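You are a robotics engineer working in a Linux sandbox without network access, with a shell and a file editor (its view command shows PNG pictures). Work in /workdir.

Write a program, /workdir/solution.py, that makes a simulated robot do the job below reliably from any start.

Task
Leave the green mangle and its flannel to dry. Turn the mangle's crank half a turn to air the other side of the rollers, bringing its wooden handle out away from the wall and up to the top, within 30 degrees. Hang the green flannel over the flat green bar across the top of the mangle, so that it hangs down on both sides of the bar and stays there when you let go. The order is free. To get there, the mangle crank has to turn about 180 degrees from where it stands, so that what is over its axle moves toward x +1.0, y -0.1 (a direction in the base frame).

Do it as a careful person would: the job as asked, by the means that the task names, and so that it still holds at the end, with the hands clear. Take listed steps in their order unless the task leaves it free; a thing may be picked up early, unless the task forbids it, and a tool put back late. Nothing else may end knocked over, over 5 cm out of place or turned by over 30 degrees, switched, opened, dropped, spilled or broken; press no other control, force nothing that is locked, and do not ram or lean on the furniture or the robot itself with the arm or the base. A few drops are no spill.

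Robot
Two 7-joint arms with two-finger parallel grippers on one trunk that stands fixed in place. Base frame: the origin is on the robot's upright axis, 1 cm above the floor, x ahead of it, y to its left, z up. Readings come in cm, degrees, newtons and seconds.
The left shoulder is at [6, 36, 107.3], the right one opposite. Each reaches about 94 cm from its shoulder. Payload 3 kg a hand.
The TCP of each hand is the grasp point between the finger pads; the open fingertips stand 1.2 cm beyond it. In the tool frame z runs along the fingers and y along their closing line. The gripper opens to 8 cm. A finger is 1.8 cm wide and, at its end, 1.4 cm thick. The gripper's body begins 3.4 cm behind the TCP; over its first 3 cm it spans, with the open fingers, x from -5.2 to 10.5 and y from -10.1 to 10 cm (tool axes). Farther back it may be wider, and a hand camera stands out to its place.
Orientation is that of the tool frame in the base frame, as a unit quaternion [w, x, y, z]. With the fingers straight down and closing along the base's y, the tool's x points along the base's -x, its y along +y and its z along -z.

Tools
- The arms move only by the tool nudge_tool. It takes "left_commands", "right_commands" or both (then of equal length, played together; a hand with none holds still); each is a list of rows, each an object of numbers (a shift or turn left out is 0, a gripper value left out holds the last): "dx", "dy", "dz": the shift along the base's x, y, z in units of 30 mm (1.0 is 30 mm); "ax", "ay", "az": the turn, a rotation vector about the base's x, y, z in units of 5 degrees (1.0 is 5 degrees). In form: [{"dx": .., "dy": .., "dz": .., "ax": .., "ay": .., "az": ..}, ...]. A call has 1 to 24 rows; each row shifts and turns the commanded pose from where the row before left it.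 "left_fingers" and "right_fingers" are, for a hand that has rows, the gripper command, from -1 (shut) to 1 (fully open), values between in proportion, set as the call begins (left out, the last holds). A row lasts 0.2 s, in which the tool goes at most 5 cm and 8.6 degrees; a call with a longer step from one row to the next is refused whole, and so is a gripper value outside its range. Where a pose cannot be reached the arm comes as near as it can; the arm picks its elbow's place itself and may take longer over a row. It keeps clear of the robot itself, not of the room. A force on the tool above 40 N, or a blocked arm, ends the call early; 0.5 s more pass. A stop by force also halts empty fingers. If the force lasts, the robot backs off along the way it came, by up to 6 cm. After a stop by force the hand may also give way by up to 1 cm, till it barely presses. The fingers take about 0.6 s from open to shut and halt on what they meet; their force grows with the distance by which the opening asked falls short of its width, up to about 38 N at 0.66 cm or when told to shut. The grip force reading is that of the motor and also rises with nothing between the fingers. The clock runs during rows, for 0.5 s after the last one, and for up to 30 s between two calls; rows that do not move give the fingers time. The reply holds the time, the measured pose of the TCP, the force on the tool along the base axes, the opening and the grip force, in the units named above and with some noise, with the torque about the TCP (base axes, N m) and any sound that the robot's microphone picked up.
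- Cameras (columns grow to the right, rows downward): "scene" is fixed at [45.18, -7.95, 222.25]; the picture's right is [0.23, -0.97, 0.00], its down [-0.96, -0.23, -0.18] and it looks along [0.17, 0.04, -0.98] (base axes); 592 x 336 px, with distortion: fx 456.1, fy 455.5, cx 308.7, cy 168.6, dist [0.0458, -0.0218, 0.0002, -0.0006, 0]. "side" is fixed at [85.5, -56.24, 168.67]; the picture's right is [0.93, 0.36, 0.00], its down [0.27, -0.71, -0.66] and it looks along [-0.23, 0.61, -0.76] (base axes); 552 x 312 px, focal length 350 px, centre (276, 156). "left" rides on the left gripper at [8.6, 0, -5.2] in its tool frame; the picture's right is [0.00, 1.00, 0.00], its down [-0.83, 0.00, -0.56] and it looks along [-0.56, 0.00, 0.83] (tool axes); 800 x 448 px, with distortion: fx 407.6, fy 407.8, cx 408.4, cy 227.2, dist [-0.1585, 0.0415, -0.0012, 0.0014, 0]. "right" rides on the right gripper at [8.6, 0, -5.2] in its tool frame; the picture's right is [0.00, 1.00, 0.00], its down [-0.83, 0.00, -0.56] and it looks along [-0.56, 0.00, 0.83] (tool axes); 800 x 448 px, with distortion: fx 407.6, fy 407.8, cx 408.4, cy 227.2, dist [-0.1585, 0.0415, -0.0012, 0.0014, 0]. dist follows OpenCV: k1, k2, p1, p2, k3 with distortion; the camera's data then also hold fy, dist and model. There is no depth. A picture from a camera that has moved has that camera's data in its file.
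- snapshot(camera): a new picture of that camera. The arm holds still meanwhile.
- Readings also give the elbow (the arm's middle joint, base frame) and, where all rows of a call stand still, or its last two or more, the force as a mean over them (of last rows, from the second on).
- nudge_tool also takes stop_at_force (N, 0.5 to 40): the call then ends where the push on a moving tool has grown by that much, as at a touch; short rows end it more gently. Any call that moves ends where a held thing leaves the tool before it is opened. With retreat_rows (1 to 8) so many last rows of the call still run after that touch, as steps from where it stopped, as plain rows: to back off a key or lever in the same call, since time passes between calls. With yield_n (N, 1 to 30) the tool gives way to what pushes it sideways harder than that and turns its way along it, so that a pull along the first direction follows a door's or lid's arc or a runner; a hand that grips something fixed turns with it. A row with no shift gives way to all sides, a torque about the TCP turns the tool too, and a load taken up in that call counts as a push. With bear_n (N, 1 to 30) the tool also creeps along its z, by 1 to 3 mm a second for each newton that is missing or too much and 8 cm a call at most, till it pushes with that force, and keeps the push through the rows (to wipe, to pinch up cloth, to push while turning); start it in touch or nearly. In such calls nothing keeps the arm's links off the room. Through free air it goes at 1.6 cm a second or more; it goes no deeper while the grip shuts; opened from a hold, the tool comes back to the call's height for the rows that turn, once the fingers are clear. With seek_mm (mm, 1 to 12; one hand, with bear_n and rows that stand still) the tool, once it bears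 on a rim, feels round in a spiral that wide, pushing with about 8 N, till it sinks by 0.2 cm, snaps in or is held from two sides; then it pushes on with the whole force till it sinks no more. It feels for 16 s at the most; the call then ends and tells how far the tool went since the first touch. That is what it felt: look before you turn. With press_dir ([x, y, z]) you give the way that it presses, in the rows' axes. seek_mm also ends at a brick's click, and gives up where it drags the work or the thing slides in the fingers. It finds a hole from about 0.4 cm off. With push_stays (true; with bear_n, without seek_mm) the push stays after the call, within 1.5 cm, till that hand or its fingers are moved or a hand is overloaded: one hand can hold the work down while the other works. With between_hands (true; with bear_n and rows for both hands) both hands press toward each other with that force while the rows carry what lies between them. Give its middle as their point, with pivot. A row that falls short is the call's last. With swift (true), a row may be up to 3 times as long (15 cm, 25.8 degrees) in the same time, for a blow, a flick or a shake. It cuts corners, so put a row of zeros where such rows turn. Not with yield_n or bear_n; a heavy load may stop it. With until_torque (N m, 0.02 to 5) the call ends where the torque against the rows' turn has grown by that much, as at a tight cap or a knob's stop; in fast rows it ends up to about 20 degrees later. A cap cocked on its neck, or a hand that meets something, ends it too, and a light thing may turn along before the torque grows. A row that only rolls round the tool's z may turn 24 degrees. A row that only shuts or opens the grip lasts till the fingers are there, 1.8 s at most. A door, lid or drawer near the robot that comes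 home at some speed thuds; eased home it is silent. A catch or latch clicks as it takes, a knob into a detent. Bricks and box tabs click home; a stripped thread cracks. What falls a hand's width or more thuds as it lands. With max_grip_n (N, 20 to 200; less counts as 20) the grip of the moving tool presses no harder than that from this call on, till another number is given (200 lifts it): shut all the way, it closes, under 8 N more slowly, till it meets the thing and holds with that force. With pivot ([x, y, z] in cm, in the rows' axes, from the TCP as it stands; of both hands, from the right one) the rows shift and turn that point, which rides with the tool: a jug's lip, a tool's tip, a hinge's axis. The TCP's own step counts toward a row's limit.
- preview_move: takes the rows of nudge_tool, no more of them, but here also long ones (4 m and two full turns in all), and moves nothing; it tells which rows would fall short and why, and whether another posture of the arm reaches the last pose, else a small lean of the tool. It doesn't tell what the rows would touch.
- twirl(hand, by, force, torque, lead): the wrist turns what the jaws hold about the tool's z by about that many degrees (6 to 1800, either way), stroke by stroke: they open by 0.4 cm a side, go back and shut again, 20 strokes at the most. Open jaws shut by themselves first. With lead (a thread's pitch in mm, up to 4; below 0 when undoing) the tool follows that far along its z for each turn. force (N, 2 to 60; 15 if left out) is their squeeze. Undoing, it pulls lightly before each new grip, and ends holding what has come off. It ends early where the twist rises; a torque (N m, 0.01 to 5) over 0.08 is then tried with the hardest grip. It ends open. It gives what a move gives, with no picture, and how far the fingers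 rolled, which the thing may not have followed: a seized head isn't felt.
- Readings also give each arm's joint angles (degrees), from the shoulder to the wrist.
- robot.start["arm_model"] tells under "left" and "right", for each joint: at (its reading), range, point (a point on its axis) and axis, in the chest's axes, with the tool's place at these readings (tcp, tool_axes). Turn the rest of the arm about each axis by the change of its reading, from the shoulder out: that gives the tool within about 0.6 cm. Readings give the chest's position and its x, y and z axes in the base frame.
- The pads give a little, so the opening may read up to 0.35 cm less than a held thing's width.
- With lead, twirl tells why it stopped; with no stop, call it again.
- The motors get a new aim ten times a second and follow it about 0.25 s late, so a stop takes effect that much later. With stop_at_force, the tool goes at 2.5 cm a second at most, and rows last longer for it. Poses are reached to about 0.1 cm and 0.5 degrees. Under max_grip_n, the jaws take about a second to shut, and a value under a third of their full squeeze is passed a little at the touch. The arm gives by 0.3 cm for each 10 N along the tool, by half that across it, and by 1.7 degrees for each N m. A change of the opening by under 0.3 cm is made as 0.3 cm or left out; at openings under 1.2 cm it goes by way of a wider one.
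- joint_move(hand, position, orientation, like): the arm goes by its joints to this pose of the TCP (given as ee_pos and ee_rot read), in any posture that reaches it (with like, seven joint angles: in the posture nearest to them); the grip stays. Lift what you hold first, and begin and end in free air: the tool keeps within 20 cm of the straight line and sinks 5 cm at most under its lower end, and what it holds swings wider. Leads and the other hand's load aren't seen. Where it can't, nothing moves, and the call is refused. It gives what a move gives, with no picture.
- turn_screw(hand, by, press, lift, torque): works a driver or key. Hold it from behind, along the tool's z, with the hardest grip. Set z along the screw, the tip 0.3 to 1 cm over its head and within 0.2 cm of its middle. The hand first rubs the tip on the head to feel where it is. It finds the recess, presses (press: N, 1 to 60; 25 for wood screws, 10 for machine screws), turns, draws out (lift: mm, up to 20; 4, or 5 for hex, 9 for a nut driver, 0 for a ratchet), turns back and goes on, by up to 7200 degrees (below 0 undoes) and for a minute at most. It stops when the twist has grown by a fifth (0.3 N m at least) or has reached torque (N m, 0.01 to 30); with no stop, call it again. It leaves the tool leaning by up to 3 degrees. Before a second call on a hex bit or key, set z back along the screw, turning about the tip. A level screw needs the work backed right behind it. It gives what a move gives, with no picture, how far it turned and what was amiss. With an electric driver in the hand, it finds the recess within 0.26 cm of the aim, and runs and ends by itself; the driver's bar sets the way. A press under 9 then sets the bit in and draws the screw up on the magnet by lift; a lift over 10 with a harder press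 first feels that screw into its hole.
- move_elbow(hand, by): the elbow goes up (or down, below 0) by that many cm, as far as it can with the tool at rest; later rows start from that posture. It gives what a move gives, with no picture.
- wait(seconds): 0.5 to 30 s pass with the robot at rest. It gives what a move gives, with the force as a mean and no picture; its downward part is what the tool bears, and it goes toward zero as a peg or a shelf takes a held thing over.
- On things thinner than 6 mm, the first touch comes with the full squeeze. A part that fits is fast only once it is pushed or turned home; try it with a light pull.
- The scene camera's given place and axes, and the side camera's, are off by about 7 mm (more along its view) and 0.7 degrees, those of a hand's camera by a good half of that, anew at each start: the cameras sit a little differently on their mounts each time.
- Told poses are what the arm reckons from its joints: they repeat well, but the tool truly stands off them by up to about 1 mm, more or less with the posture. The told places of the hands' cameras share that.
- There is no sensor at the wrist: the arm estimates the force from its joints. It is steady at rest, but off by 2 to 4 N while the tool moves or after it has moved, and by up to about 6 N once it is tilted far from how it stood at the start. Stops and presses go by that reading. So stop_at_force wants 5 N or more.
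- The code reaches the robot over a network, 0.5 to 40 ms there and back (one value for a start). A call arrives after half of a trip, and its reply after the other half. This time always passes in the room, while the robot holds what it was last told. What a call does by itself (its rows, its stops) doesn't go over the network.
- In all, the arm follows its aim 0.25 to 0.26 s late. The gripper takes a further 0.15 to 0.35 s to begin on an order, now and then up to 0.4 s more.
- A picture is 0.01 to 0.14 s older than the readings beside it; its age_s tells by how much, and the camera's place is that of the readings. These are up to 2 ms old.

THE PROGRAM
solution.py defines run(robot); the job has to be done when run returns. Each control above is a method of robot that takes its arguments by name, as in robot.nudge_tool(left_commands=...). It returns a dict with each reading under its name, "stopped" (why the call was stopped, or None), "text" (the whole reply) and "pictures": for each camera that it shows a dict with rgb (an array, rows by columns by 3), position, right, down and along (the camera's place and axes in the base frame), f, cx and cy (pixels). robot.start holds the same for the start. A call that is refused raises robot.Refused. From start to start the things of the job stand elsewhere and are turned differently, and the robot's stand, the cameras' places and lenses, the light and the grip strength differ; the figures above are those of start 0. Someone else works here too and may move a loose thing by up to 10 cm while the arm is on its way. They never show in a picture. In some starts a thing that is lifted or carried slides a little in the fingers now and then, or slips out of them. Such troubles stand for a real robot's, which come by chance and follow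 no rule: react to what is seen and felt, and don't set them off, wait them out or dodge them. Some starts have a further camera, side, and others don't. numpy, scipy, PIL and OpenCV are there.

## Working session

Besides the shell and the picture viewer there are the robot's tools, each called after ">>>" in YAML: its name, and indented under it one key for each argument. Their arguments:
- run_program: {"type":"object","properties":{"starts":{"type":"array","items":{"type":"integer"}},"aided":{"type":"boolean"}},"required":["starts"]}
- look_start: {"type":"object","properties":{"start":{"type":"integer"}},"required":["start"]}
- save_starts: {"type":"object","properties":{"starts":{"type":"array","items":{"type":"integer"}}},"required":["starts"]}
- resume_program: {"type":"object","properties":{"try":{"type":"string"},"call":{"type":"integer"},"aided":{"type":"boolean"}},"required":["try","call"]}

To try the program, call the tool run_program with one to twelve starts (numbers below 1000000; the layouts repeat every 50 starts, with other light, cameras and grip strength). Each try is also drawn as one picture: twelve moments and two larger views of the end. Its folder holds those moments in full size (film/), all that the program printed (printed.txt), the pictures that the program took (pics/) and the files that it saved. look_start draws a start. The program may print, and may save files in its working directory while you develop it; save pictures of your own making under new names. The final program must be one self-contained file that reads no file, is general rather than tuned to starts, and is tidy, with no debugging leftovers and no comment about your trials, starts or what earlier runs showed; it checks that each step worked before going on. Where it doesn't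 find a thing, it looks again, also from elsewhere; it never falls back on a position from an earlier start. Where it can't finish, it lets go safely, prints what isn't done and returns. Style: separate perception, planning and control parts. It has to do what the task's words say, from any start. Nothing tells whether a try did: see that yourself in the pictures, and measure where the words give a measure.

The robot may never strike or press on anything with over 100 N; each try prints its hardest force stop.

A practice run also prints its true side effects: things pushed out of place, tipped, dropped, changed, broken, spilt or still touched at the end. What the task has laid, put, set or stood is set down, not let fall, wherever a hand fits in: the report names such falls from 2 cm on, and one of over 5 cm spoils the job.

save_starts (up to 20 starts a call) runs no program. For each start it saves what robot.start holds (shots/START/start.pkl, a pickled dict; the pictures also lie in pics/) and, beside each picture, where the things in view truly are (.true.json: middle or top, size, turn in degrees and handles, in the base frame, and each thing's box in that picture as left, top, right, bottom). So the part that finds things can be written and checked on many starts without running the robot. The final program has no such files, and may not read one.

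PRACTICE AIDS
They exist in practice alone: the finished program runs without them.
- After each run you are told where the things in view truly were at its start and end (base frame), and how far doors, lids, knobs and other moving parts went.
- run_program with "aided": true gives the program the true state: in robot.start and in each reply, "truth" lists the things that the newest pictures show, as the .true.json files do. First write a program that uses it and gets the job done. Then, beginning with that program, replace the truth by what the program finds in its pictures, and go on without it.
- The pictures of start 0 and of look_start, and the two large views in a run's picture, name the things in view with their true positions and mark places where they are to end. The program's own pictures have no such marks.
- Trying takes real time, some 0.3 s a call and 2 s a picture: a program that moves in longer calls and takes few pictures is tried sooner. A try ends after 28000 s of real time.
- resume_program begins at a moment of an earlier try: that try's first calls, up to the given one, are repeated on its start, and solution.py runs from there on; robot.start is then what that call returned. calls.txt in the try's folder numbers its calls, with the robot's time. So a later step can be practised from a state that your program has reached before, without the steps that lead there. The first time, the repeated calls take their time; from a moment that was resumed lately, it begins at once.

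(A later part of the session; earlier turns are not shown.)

View /workdir/v/a.png

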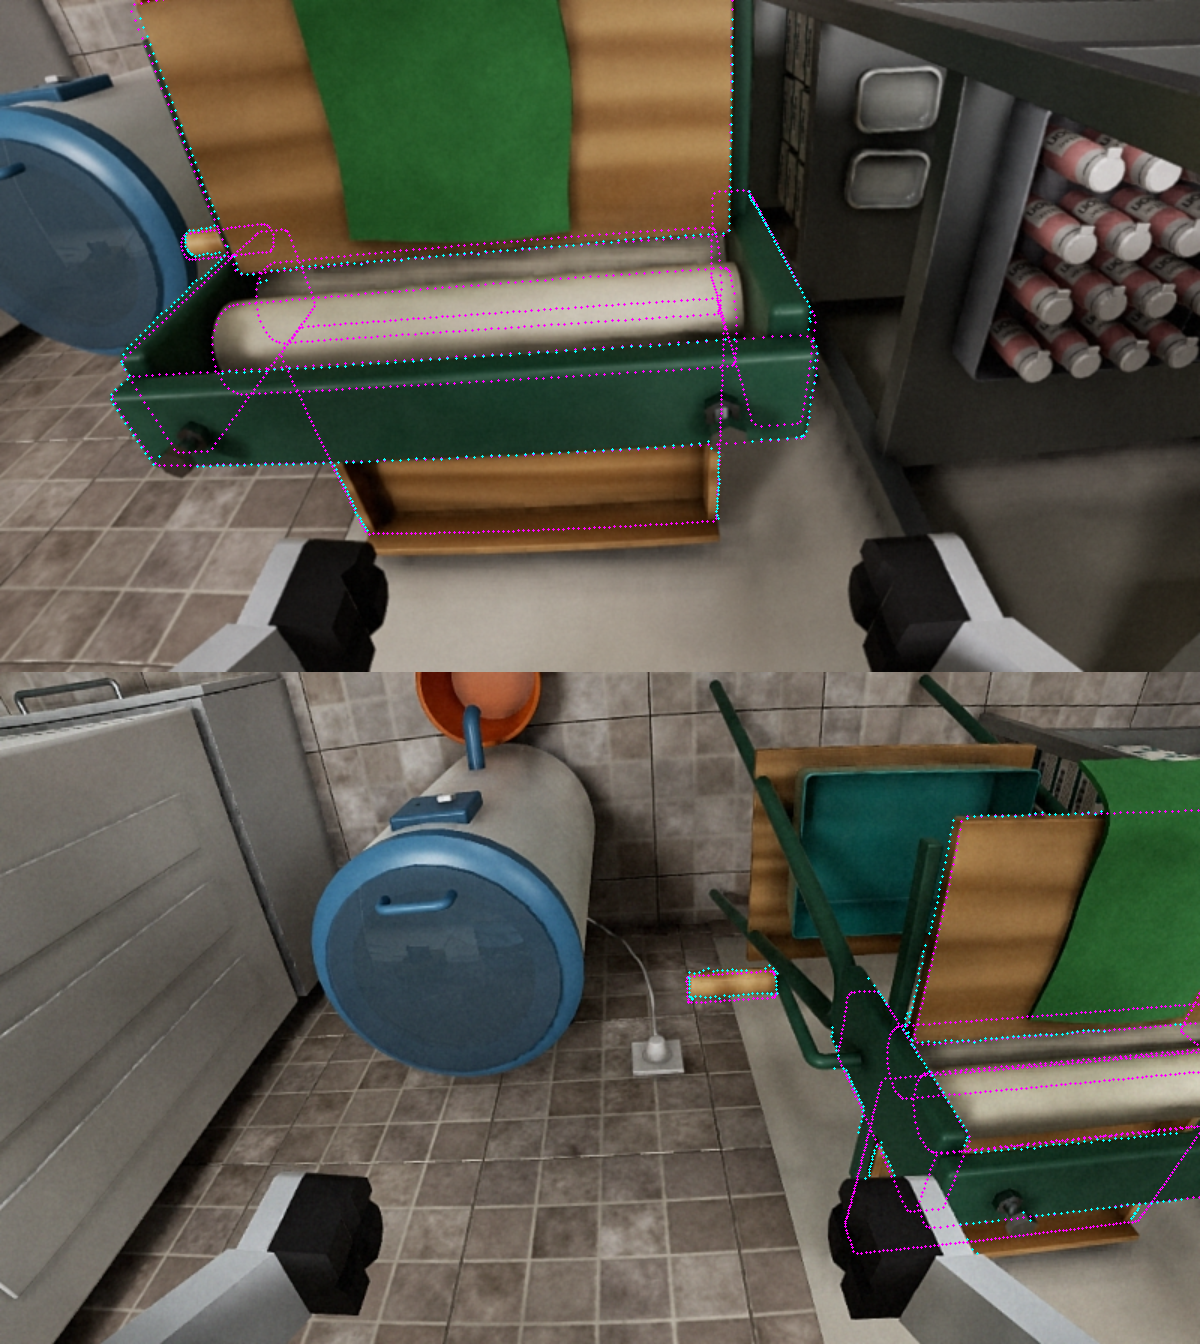

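```bash
cd /workdir && ls && cat build.sh && cat src/1_head.py src/2_mangle.py
```

```text
avg.py
base.py
build.sh
lib.py
mont.py
pics
runs
shots
solution.py
src
start0
t.py
tab.py
tfind.py
v
cat src/[0-9]_*.py > solution.py
"""Leave the mangle to dry: crank handle to the top, flannel over the top bar.

Lengths are in cm and angles in degrees.  Unless said otherwise, places are in the mangle's
frame: origin in the middle of the crank's axle, x toward the wall, y along the axle away from
the crank, z up.  That frame is found in the pictures; only the things' shapes are known.
"""
import itertools
from collections import namedtuple

import cv2
import numpy as np
from scipy.ndimage import map_coordinates
from scipy.optimize import least_squares
from scipy.spatial import ConvexHull
from scipy.spatial.transform import Rotation

X, Y, Z = np.eye(3)

BOARD_FRONT, BOARD_BACK, BOARD_SIDE, BOARD_TOP = -22.3, -4.1, 17.5, 2.9
BAR_HALF, BAR_TOP = 3.0, 15.2
CRANK_RADIUS, HANDLE_RADIUS, HANDLE_ENDS = 14.0, 1.4, (-34.5, -25.5)
CLOTH_LENGTH, CLOTH_WIDTH = 22.0, 15.0

Pose = namedtuple("Pose", "place axes")


class Trouble(Exception):
    """A step did not work."""


def turn(axis, degrees):
    return Rotation.from_rotvec(np.multiply(axis, degrees), degrees=True).as_matrix()


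def grid(*ranges):
    return np.array(list(itertools.product(*ranges)), float)


def around(middle, reach, step):
    return middle + np.arange(-reach, reach + 1e-6, step)


# ======================================================================================
# Perception: pictures and the mangle
# ======================================================================================

def colour_masks(rgb):
    """Masks of wood, green paint and green cloth, with the colour cast taken out."""
    smooth = cv2.GaussianBlur(rgb.astype(np.float32), (0, 0), 1.0) + 4.0
    red, green, blue = np.moveaxis(np.log(smooth), 2, 0)
    over_red, over_blue = green - red, green - blue
    grey = ((smooth.min(2) > 50) & (smooth.max(2) < 245)
            & (abs(over_red + 0.08) < 0.2) & (abs(over_blue - 0.13) < 0.25))
    if grey.any():
        over_red -= np.median(over_red[grey])
        over_blue -= np.median(over_blue[grey])
    greenish = (over_red > 0.3) & (over_blue > 0.15 * over_red)
    cloth = greenish & (over_blue > 0.61 * over_red) & (smooth[..., 1] > 24)
    wood = (over_blue - over_red > 0.27) & (over_red < 0.02) & (over_blue > 0.1)
    return {"wood": wood, "paint": greenish & ~cloth, "cloth": cloth}


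class View:
    """One picture with its camera's pose in the base frame."""

    def __init__(self, camera, picture):
        self.camera = camera
        self.place = np.array(picture["position"], float)
        self.axes = np.array([picture[k] for k in ("right", "down", "along")], float).T
        self.focal = np.array([picture["f"], picture.get("fy", picture["f"])], float)
        self.centre = np.array([picture["cx"], picture["cy"]], float)
        self.dist = np.array(picture.get("dist", np.zeros(5)), float)
        self.rgb = np.asarray(picture["rgb"], np.float32)
        self.masks = colour_masks(self.rgb)

    def pixels(self, pose, points):
        """Where points show, for a camera pose given in the points' frame."""
        local = (points - pose.place) @ pose.axes
        depth = np.maximum(local[..., 2], 1e-3)
        x, y = np.clip(local[..., 0] / depth, -2, 2), np.clip(local[..., 1] / depth, -2, 2)
        k1, k2, p1, p2, k3 = self.dist
        r = np.minimum(x * x + y * y, 2.5)
        gain = 1 + r * (k1 + r * (k2 + r * k3))
        bent = np.stack([x * gain + 2 * p1 * x * y + p2 * (r + 2 * x * x),
                         y * gain + 2 * p2 * x * y + p1 * (r + 2 * y * y)], -1)
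        return bent * self.focal + self.centre

    def rays(self, pose, pixels):
        bent = ((pixels - self.centre) / self.focal).reshape(-1, 1, 2)
        flat = cv2.undistortPointsIter(bent, np.eye(3), self.dist, None, None, (3, 30, 1e-8))
        return np.c_[flat.reshape(-1, 2), np.ones(len(flat))] @ pose.axes.T

    def holds(self, pixels, margin=0):
        size = np.array(self.rgb.shape[1::-1])
        return ((pixels >= margin) & (pixels <= size - 1 - margin)).all(-1)

    @staticmethod
    def read(image, pixels, order=1):
        """Values of an image at pixels; 0 outside it."""
        return map_coordinates(np.asarray(image, np.float32),
                               [pixels[..., 1], pixels[..., 0]], order=order)


class Solid:
    """A convex part of the mangle."""

    def __init__(self, stuff, corners):
        self.stuff, self.corners = stuff, np.array(corners, float)
        self.faces = ConvexHull(self.corners).equations

    @classmethod
    def box(cls, stuff, xs, ys, zs, bevel=0.0):
        corners = grid(xs, ys, zs)
        inward = np.sign(corners.mean(0) - corners) * bevel
        return cls(stuff, np.vstack([corners + inward * (1 - axis) for axis in (X, Y, Z)]))

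    @classmethod
    def rod(cls, stuff, x, ys, z, radius):
        angles = np.linspace(0, 2 * np.pi, 20, endpoint=False)
        return cls(stuff, [(x + radius * np.cos(a), y, z + radius * np.sin(a))
                           for a in angles for y in ys])

    def depth(self, eye, rays):
        """How far along each ray the solid begins; infinite where the ray misses it."""
        slope = rays @ self.faces[:, :3].T
        along = -(self.faces[:, :3] @ eye + self.faces[:, 3]) / np.where(slope, slope, 1e-12)
        enter = np.where(slope < 0, along, 0).max(-1)
        leave = np.where(slope >= 0, along, np.inf).min(-1)
        return np.where(enter < leave, enter, np.inf)

    def outline(self, eye, spacing=0.5):
        """Points on the outline seen from eye, and the outward direction at each."""
        middle = self.corners.mean(0)
        sight = middle - eye
        across = np.linalg.svd(sight[None])[2][1:]
        offsets = self.corners - eye
        ring = self.corners[ConvexHull(offsets @ across.T / (offsets @ sight)[:, None]).vertices]
        points, outward = [np.empty((0, 3))], [np.empty((0, 3))]
        for a, b in zip(ring, np.roll(ring, -1, 0)):
            count = int(np.linalg.norm(b - a) / spacing + 0.5)
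            normal = np.cross(a - eye, b - eye)
            normal *= np.sign(normal @ (a - middle)) / np.linalg.norm(normal)
            points.append(a + np.outer((np.arange(count) + 0.5) / max(count, 1), b - a))
            outward.append(np.tile(normal, (count, 1)))
        return np.vstack(points), np.vstack(outward)


def handle_place(angle, y):
    """A point on the handle's axis; the angle runs from the bottom by the front to the top."""
    return turn(Y, angle) @ np.array([0.0, y, -CRANK_RADIUS])


def handle_solid(angle):
    x, _, z = handle_place(angle, 0.0)
    return Solid.rod("wood", x, HANDLE_ENDS, z, HANDLE_RADIUS)


FIXED_PARTS = [
    Solid.box("wood", (BOARD_FRONT, BOARD_BACK), (-BOARD_SIDE, BOARD_SIDE), (1.7, BOARD_TOP), 0.1),
    Solid.box("wood", (3.5, 26.0), (-17.5, 17.5), (-2.0, 2.0), 0.1),
    Solid.box("paint", (-BAR_HALF, BAR_HALF), (-20.2, 20.2), (13.0, BAR_TOP), 0.3),
    Solid.box("paint", (-3.9, 3.9), (-20.6, -17.6), (-6.0, 13.0), 0.3),
    Solid.box("paint", (-3.9, 3.9), (17.6, 20.6), (-6.0, 13.0), 0.3),
    Solid.rod("roller", 0.0, (-17.0, 17.0), 0.0, 3.2),
    Solid.rod("roller", 0.0, (-17.0, 17.0), 6.4, 3.2),
]


def stuff_along(parts, eye, points):
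    """What the sight lines through these points meet first."""
    depths = np.array([part.depth(eye, points - eye) for part in parts])
    stuffs = np.array([part.stuff for part in parts])
    return np.where(np.isfinite(depths.min(0)), stuffs[depths.argmin(0)], "")


def match_outline(view, pose, part, parts, reach):
    """Pairs a part's visible outline with the picture's edges, up to reach pixels from it.

    Gives the model points, the edge pixels, the edges' normals and the number of points tried.
    """
    points, outward = part.outline(pose.place)
    pixels = view.pixels(pose, points)
    clear = (view.holds(pixels, reach + 6)
             & (stuff_along(parts, pose.place, points + 0.3 * outward) != part.stuff))
    for other in parts:
        if other is not part:
            clear &= other.depth(pose.place, points - 0.3 * outward - pose.place) > 1
    points, outward, pixels = points[clear], outward[clear], pixels[clear]
    tangents = view.pixels(pose, points + 0.002 * np.cross(outward, points - pose.place)) - pixels
    normals = tangents[:, ::-1] * (-1, 1) / np.linalg.norm(tangents, axis=1, keepdims=True)

    steps = np.arange(-reach - 5, reach + 6)
    lines = pixels[:, None] + steps[:, None] * normals[:, None]
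    total = np.cumsum(view.read(view.masks[part.stuff], lines), 1)
    fall = (2 * total[:, 5:-5] - total[:, :-10] - total[:, 10:]) / 5
    best = (fall - 0.15 * abs(steps[5:-5]) / reach).argmax(1)
    colours = np.stack([view.read(view.rgb[..., k], lines) for k in range(3)], -1)
    near = abs(steps[:-1] - steps[5:-5][best][:, None]) <= 2
    weight = np.linalg.norm(np.diff(colours, axis=1), axis=2) ** 3 * near + 1e-9
    offsets = weight @ (steps[:-1] + 0.5) / weight.sum(1)
    good = fall.max(1) > 0.65
    return points[good], (pixels + offsets[:, None] * normals)[good], normals[good], len(good)


class Mangle:
    """Where the mangle stands (x, y, z, yaw in the base frame), and the cameras' mount errors."""

    MOUNT_SPREAD = np.array([0.25, 0.25, 0.25, 0.25, 0.25, 0.25])
    MARKS = [  # places, and what wood, paint and cloth seen there count
        (grid((-20, -13, -6), around(0, 15, 5), [BOARD_TOP]), (1, -1, 1)),
        (grid((-2, 1.5), around(0, 18, 3), [BAR_TOP]), (-1, 1, 0)),
        (grid([-3.9], (-19, 19), (5, 8, 11)), (-1, 1, 0)),
        (grid([-1.5], around(0, 13.5, 3), [8.5]), (-1, -1, -1)),
        (grid((-20, -13), (-22, 22), [BOARD_TOP]), (-1, 0, -1)),
        (grid((-1, 1), (-24, 24), [BAR_TOP]), (0, -1, -1)),
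        (grid([7], around(0, 15, 5), [BAR_TOP]), (0, -1, -1)),
    ]

    def __init__(self):
        self.stand = None
        self.mounts = {"left": np.zeros(6), "right": np.zeros(6)}
        self.views = []

    @property
    def frame(self):
        return Pose(self.stand[:3], turn(Z, self.stand[3]))

    def camera(self, view, stand=None, mounts=None):
        """The pose of a view's camera in the mangle's frame."""
        stand = self.stand if stand is None else stand
        mount = (mounts or self.mounts).get(view.camera, np.zeros(6))
        back = turn(Z, -stand[3])
        return Pose(back @ (view.place + view.axes @ mount[:3] - stand[:3]),
                    back @ view.axes @ turn(mount[3:], 1.0))

    def find(self, views):
        """Searches the space in front of the robot; tells whether the mangle is there."""
        stands = grid(around(72, 33, 3), around(0, 54, 3), around(88, 12, 6), around(0, 30, 10))
        x, y, z, yaw = self._likeliest(stands, views, 9)
        stands = grid(around(x, 4, 1), around(y, 4, 1), around(z, 5, 1), around(yaw, 8, 2))
        self.stand = self._likeliest(stands, views, 7)
        self.views = [view for view in views if view.camera in self.mounts]
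        return self._fit((24, 12, 6, 4))

    def refine(self, view):
        """Takes in one more picture; tells whether all the pictures agree with the model."""
        self.views.append(view)
        return self._fit((14, 7, 4))

    def _likeliest(self, stands, views, blur):
        turns = Rotation.from_euler("z", stands[:, 3:], degrees=True).as_matrix()
        score = np.zeros(len(stands))
        for view, (places, counts) in itertools.product(views, self.MARKS):
            worth = sum(np.float32(count) * view.masks[stuff]
                        for count, stuff in zip(counts, ("wood", "paint", "cloth")))
            points = places @ turns.transpose(0, 2, 1) + stands[:, None, :3]
            pixels = view.pixels(Pose(view.place, view.axes), points)
            score += view.read(cv2.GaussianBlur(worth, (0, 0), blur), pixels, 0).sum(1)
        return stands[score.argmax()]

    def _fit(self, reaches):
        def unpack(values):
            return values[:4], {"left": values[4:10], "right": values[10:]}

        def misses(values):
            stand, mounts = unpack(values)
            errors = [((view.pixels(self.camera(view, stand, mounts), points) - edges)
                       * normals).sum(1) for view, points, edges, normals in matches]
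            errors = np.concatenate(errors)
            damped = np.sign(errors) * np.sqrt(np.log1p(errors ** 2))
            return np.r_[0.3 * damped, values[4:] / np.tile(self.MOUNT_SPREAD, 2)]

        for reach in reaches:
            matches, tried = [], 0
            for view in self.views:
                found = [match_outline(view, self.camera(view), part, FIXED_PARTS, reach)
                         for part in FIXED_PARTS if part.stuff in view.masks]
                *columns, counts = zip(*found)
                matches.append((view, *map(np.vstack, columns)))
                tried += sum(counts)
            matched = sum(len(match[1]) for match in matches)
            if matched < 100:
                return False
            start = np.r_[self.stand, self.mounts["left"], self.mounts["right"]]
            self.stand, self.mounts = unpack(least_squares(misses, start, max_nfev=25).x)
        return matched > 0.45 * tried
```

```bash
cd /workdir && cat lib.py base.py tfind.py mont.py && ls runs && ls runs/005_start0 runs/005_start0/pics
```

```text
import json,pickle,numpy as np,cv2
def load(s):
    st=pickle.load(open(f'shots/{s}/start.pkl','rb'))
    t=json.load(open(f'shots/{s}/pics/000_scene.true.json'))['things']
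    return st,{x['name']:x for x in t}
def frame(d):
    c=d['mangle crank'];p=np.array(c['pivot']);h=np.array(c['handles'][0])
    y=p-h;y[2]=0;y/=np.linalg.norm(y)
    x=np.cross(y,[0,0,1.])
    return p,np.c_[x,y,[0,0,1.]]
def K(c): return np.array([[c['f'],0,c['cx']],[0,c.get('fy',c['f']),c['cy']],[0,0,1.]])
def D(c): return np.array(c.get('dist',np.zeros(5)),float)
def Rc(c): return np.array([c['right'],c['down'],c['along']],float)
def proj(c,P):
    Q=(np.atleast_2d(P)-np.array(c['position']))@Rc(c).T
    x=Q[:,0]/Q[:,2];y=Q[:,1]/Q[:,2];k1,k2,p1,p2,k3=D(c)
    r=x*x+y*y;g=1+k1*r+k2*r*r+k3*r**3
    xd=x*g+2*p1*x*y+p2*(r+2*x*x);yd=y*g+p1*(r+2*y*y)+2*p2*x*y
    uv=np.c_[xd*c['f']+c['cx'],yd*c.get('fy',c['f'])+c['cy']]
    uv[Q[:,2]<=0]=-1e4
    return uv
def ray(c,uv):
    n=cv2.undistortPointsIter(np.array(uv,float).reshape(-1,1,2),K(c),D(c),None,None,(3,40,1e-9)).reshape(-1,2)
    d=np.c_[n,np.ones(len(n))]@Rc(c)
    return d/np.linalg.norm(d,axis=1)[:,None]
def rect(c,o,u,v,ur,vr,res=10):
    U,V=np.meshgrid(np.arange(ur[0],ur[1],1/res),np.arange(vr[0],vr[1],1/res))
    uv=proj(c,o+U.reshape(-1,1)*u+V.reshape(-1,1)*v).astype(np.float32)
    return cv2.remap(c['rgb'],uv[:,0].reshape(U.shape),uv[:,1].reshape(U.shape),cv2.INTER_CUBIC)
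def tri(rays):
    A=np.zeros((3,3));b=np.zeros(3)
    for o,d in rays:
        M=np.eye(3)-np.outer(d,d);A+=M;b+=M@o
    p=np.linalg.solve(A,b)
    return p,[round(float(np.linalg.norm(np.cross(p-o,d))),2) for o,d in rays]
def loadpic(f):
    c=json.load(open(f.replace('.png','.json')));c['rgb']=cv2.imread(f)[:,:,::-1].copy()
    for k in ('position','right','down','along'): c[k]=np.array(c[k])
    return c
import numpy as np, cv2, pickle
from scipy.spatial.transform import Rotation as Rot
np.set_printoptions(precision=2,suppress=True,linewidth=200)
import builtins
def print(*a):
    with open('log.txt','a') as f: builtins.print(*a,file=f)
def q2R(q): return Rot.from_quat([q[1],q[2],q[3],q[0]]).as_matrix()
class B:
    def __init__(s,robot):
        s.r=robot;s.cmd={};s.last=dict(robot.start)
        t=robot.start.get('truth') or robot.snapshot(camera='scene')['truth']
        c=[x for x in t if x['name']=='mangle crank'][0]
        p=np.array(c['pivot']);h=np.array(c['handles'][0])
        y=p-h;y[2]=0;y/=np.linalg.norm(y)
        a=np.arctan2(14*np.sin(np.radians(c['now'])),30)
        y=Rot.from_rotvec([0,0,a]).apply(y)
        s.p=p;s.R=np.c_[np.cross(y,[0,0,1.]),y,[0,0,1.]]
        print('frame',p,y,c['axis'])
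    def pose(s,h): return (np.array(s.last[h+'_ee_pos'])-s.p)@s.R, s.R.T@q2R(s.last[h+'_ee_rot'])
    def show(s,h,tag=''):
        r=s.last;p,R=s.pose(h)
        print(tag,h,'t',r['time'],'p',p,'F',np.array(r[h+'_contact_force'])@s.R,'w',r[h+'_grip_width'],r[h+'_finger_force'],'q',r[h+'_joint angles'])
    def truth(s,r):
        for x in r.get('truth') or []:
            
            if x['name']=='green flannel': print('  flannel',(np.array(x['centre'])-s.p)@s.R,np.round((np.array(x['own_corners'])-s.p)@s.R,1).tolist() if 'own_corners' in x else None,{k:v for k,v in x.items() if k not in('name','centre','corners','own_corners','box')})
    def snap(s,*cams):
        for c in cams:
            r=s.r.snapshot(camera=c)
        s.truth(r);return r
    def go(s,h,way,fingers=None,step=4.,turn=8.,hold=0,tag='',**kw):
        p,R=s.pose(h);rows=[]
        for P,Q in way:
            P=p if P is None else np.array(P,float);Q=R if Q is None else Q
            d=s.R@(P-p);w=s.R@Rot.from_matrix(Q@R.T).as_rotvec(degrees=True)
            n=int(max(1,np.ceil(np.linalg.norm(d)/step),np.ceil(np.linalg.norm(w)/turn)))
            rows+=[dict(zip(('dx','dy','dz','ax','ay','az'),map(float,np.r_[d/3/n,w/5/n])))]*n
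            p,R=P,Q
        rows+=[{'dx':0.}]*hold
        if fingers is not None: kw[h+'_fingers']=fingers
        for i in range(0,len(rows),24):
            r=s.r.nudge_tool(**{h+'_commands':rows[i:i+24]},**kw);s.last.update(r)
            s.show(h,tag)
            ex=[l for l in r['text'].split('\n') if not l.startswith(('left_','right_','chest','time')) and 'allow a turn' not in l and 'stops so far' not in l]
            if ex: print('   TEXT',ex)
            if r['stopped']: break
        s.cmd[h]=None if r['stopped'] else (p,R)
        P,Q=s.pose(h)
        if np.linalg.norm(P-p)>.4: print('   err',P-p,round(np.degrees(Rot.from_matrix(Q@R.T).magnitude()),1))
        return r
def tool(tilt,roll,yaw=0):
    """tilt forward from straight down; roll about vertical first (0: camera toward robot; +90: camera at -Y)"""
    return (Rot.from_euler('z',yaw,degrees=True)*Rot.from_euler('y',-tilt,degrees=True)*Rot.from_euler('z',roll,degrees=True)).as_matrix()@np.diag([-1.,1,-1])

def look(cam,target,hint):
    """tool pose that puts the hand camera at cam, looking at target; tool x as near hint as can be"""
    a=np.array(target,float)-cam;a/=np.linalg.norm(a)
    d=-np.array(hint,float);d-=a*(a@d);d/=np.linalg.norm(d)
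    C=np.c_[np.cross(d,a),d,a];T=np.array([[0,1,0],[-.829,0,-.559],[-.559,0,.829]]).T
    Q=Rot.from_matrix(C@T.T).as_matrix()
    return np.array(cam)-Q@np.array([8.6,0,-5.2]),Q
from lib import *
import solution as S,time,sys
out=[]
for s in range(0,40,int(sys.argv[1])):
    st,d=load(s);p,R=frame(d);t=time.time()
    m=S.Mangle();ok=m.find([S.View(k,st['pictures'][k]) for k in('left','right','scene')])
    e=np.r_[(m.stand[:3]-p)@R,m.stand[3]-np.degrees(np.arctan2(R[1,0],R[0,0]))];out.append(e)
    if not ok or abs(e).max()>1: print(s,ok,e.round(2))
print(np.mean(out,0).round(2),np.std(out,0).round(2),time.time()-t)
ims=[]
for v in m.views:
    im=cv2.resize(v.rgb[:,:,::-1].astype(np.uint8),None,fx=1.5,fy=1.5)
    for part in S.FIXED_PARTS+[S.handle_solid(0)]:
        for u in v.pixels(m.camera(v),part.outline(m.camera(v).place)[0]): cv2.circle(im,tuple((u*1.5+.75).astype(int)),1,(255,0,255),-1)
        if part.stuff in v.masks:
            for u in S.match_outline(v,m.camera(v),part,S.FIXED_PARTS,6)[1]: cv2.circle(im,tuple((u*1.5+.75).astype(int)),1,(255,255,0),-1)
    ims.append(im)
cv2.imwrite('v/a.png',np.vstack(ims))
import sys,cv2,numpy as np
def mont(files,out,cols=3,w=640,labels=None):
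    ims=[]
    for i,f in enumerate(files):
        im=cv2.imread(f) if isinstance(f,str) else f
        im=cv2.resize(im,(w,int(w*0.565)),interpolation=cv2.INTER_AREA if im.shape[1]>w else cv2.INTER_CUBIC)
        lab=labels[i] if labels else (f[-28:] if isinstance(f,str) else str(i))
        cv2.putText(im,lab,(4,14),0,0.45,(0,255,255),1)
        ims.append(im)
    while len(ims)%cols: ims.append(ims[0]*0)
    cv2.imwrite(out,np.vstack([np.hstack(ims[i:i+cols]) for i in range(0,len(ims),cols)]))
if __name__=='__main__':
    mont(sys.argv[4:],sys.argv[1],int(sys.argv[2]),int(sys.argv[3]))
003_start29
004_start29
005_start0
005_start1
005_start16
005_start2
005_start28
005_start29
005_start3
005_start34
005_start4
005_start5
005_start6
005_start7
006_start7
007_start3
007_start7
runs/005_start0:
calls.txt
film
film.png
pics
printed.txt
solution.py

runs/005_start0/pics:
000_left.json
000_left.png
000_right.json
000_right.png
000_scene.json
000_scene.png
000_side.json
000_side.png
003_right.json
003_right.png
027_right.json
027_right.png
028_left.json
028_left.png
031_left.json
031_left.png
032_right.json
032_right.png
035_left.json
035_left.png
036_right.json
036_right.png
039_right.json
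039_right.png
041_right.json
041_right.png
043_right.json
043_right.png
046_right.json
046_right.png
048_left.json
048_left.png
049_right.json
049_right.png
051_left.json
051_left.png
052_right.json
052_right.png
```

```bash
cd /workdir && sed -n '/^def look/,$p' runs/005_start0/solution.py; cat runs/005_start0/calls.txt | cut -c1-160 | head -60; python3 mont.py v/m.png 3 640 runs/005_start0/pics/0{00_left,00_right,03_right,27_right,28_left,31_left,32_right,39_right,41_right,43_right,46_right,48_left,49_right,51_left,52_right}.png
```

```text
def look(cam,target,hint):
    """tool pose that puts the hand camera at cam, looking at target; tool x as near hint as can be"""
    a=np.array(target,float)-cam;a/=np.linalg.norm(a)
    d=-np.array(hint,float);d-=a*(a@d);d/=np.linalg.norm(d)
    C=np.c_[np.cross(d,a),d,a];T=np.array([[0,1,0],[-.829,0,-.559],[-.559,0,.829]]).T
    Q=Rot.from_matrix(C@T.T).as_matrix()
    return np.array(cam)-Q@np.array([8.6,0,-5.2]),Q
def run(robot):
    b=B(robot);b.truth(robot.start)
    Q=tool(75,90);z=Q[:,2];H=lambda a:np.array([-14*np.sin(np.radians(a)),-31.5,-14*np.cos(np.radians(a))])
    b.go('right',[([-22,-34,20],tool(55,90)),(H(0)-10*z,Q)])
    b.snap('right')
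    b.go('right',[(H(0),Q)],fingers=0.4,step=2)
    for a0 in range(0,180,45):
        b.go('right',[],fingers=-1,hold=1,max_grip_n=30)
        b.go('right',[(H(a0+a),tool(75-a,90)) for a in range(5,46,5)],tag='TURN')
        b.go('right',[],fingers=0.15,hold=1)
        if a0<135: b.go('right',[(None,Q)])
    b.go('right',[(H(180)-8*tool(30,90)[:,2],None),([-14,-30,26],tool(35,90,50))])
    b.snap('right','left')
    Q=tool(90,-90)
    b.go('left',[([-32,0,25],tool(45,-90)),([-32,0,2],Q)])
    b.snap('left','right')
    b.go('left',[([-25,0,2],Q)],step=2)
    b.go('left',[],fingers=-1,hold=1)
    b.snap('left','right')
    b.go('left',[([-23,0,12],Q),([-16,0,22],tool(70,-90))],step=2)
    b.snap('right')
    b.go('left',[([-8,0,26],tool(45,-90))],step=2)
    b.snap('right')
    b.go('left',[([1,0,24.5],tool(40,-90))],step=2)
    b.snap('right')
    b.go('left',[([5.5,0,20.5],tool(35,-90))],step=1)
    b.snap('right')
    b.go('left',[],fingers=-0.5,hold=1)
    b.snap('left','right')
    b.go('left',[([4,0,26],tool(40,-90)),([-10,0,32],None)],step=2)
    b.snap('left','right')
1 5.2 s nudge_tool
2 5.3 s snapshot
3 6.8 s nudge_tool
4 8.5 s nudge_tool
5 10.8 s nudge_tool
6 12.8 s nudge_tool
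7 14.8 s nudge_tool
8 16.1 s nudge_tool
9 18.7 s nudge_tool
10 20.6 s nudge_tool
11 22.5 s nudge_tool
12 24.0 s nudge_tool
13 26.4 s nudge_tool
14 28.4 s nudge_tool
15 30.3 s nudge_tool
16 32.3 s nudge_tool
17 34.8 s nudge_tool
18 37.5 s nudge_tool
19 39.8 s nudge_tool
20 39.9 s snapshot
21 39.9 s snapshot
22 45.2 s nudge_tool
23 45.2 s snapshot
24 45.2 s snapshot
25 47.3 s nudge_tool
26 49.0 s nudge_tool
27 49.0 s snapshot
28 49.1 s snapshot
29 52.2 s nudge_tool
30 52.2 s snapshot
31 53.8 s nudge_tool
32 53.8 s snapshot
33 55.5 s nudge_tool
34 55.5 s snapshot
35 57.4 s nudge_tool
36 57.4 s snapshot
37 58.5 s nudge_tool
38 58.6 s snapshot
39 58.6 s snapshot
40 61.3 s nudge_tool
41 61.3 s snapshot
42 61.3 s snapshot
```

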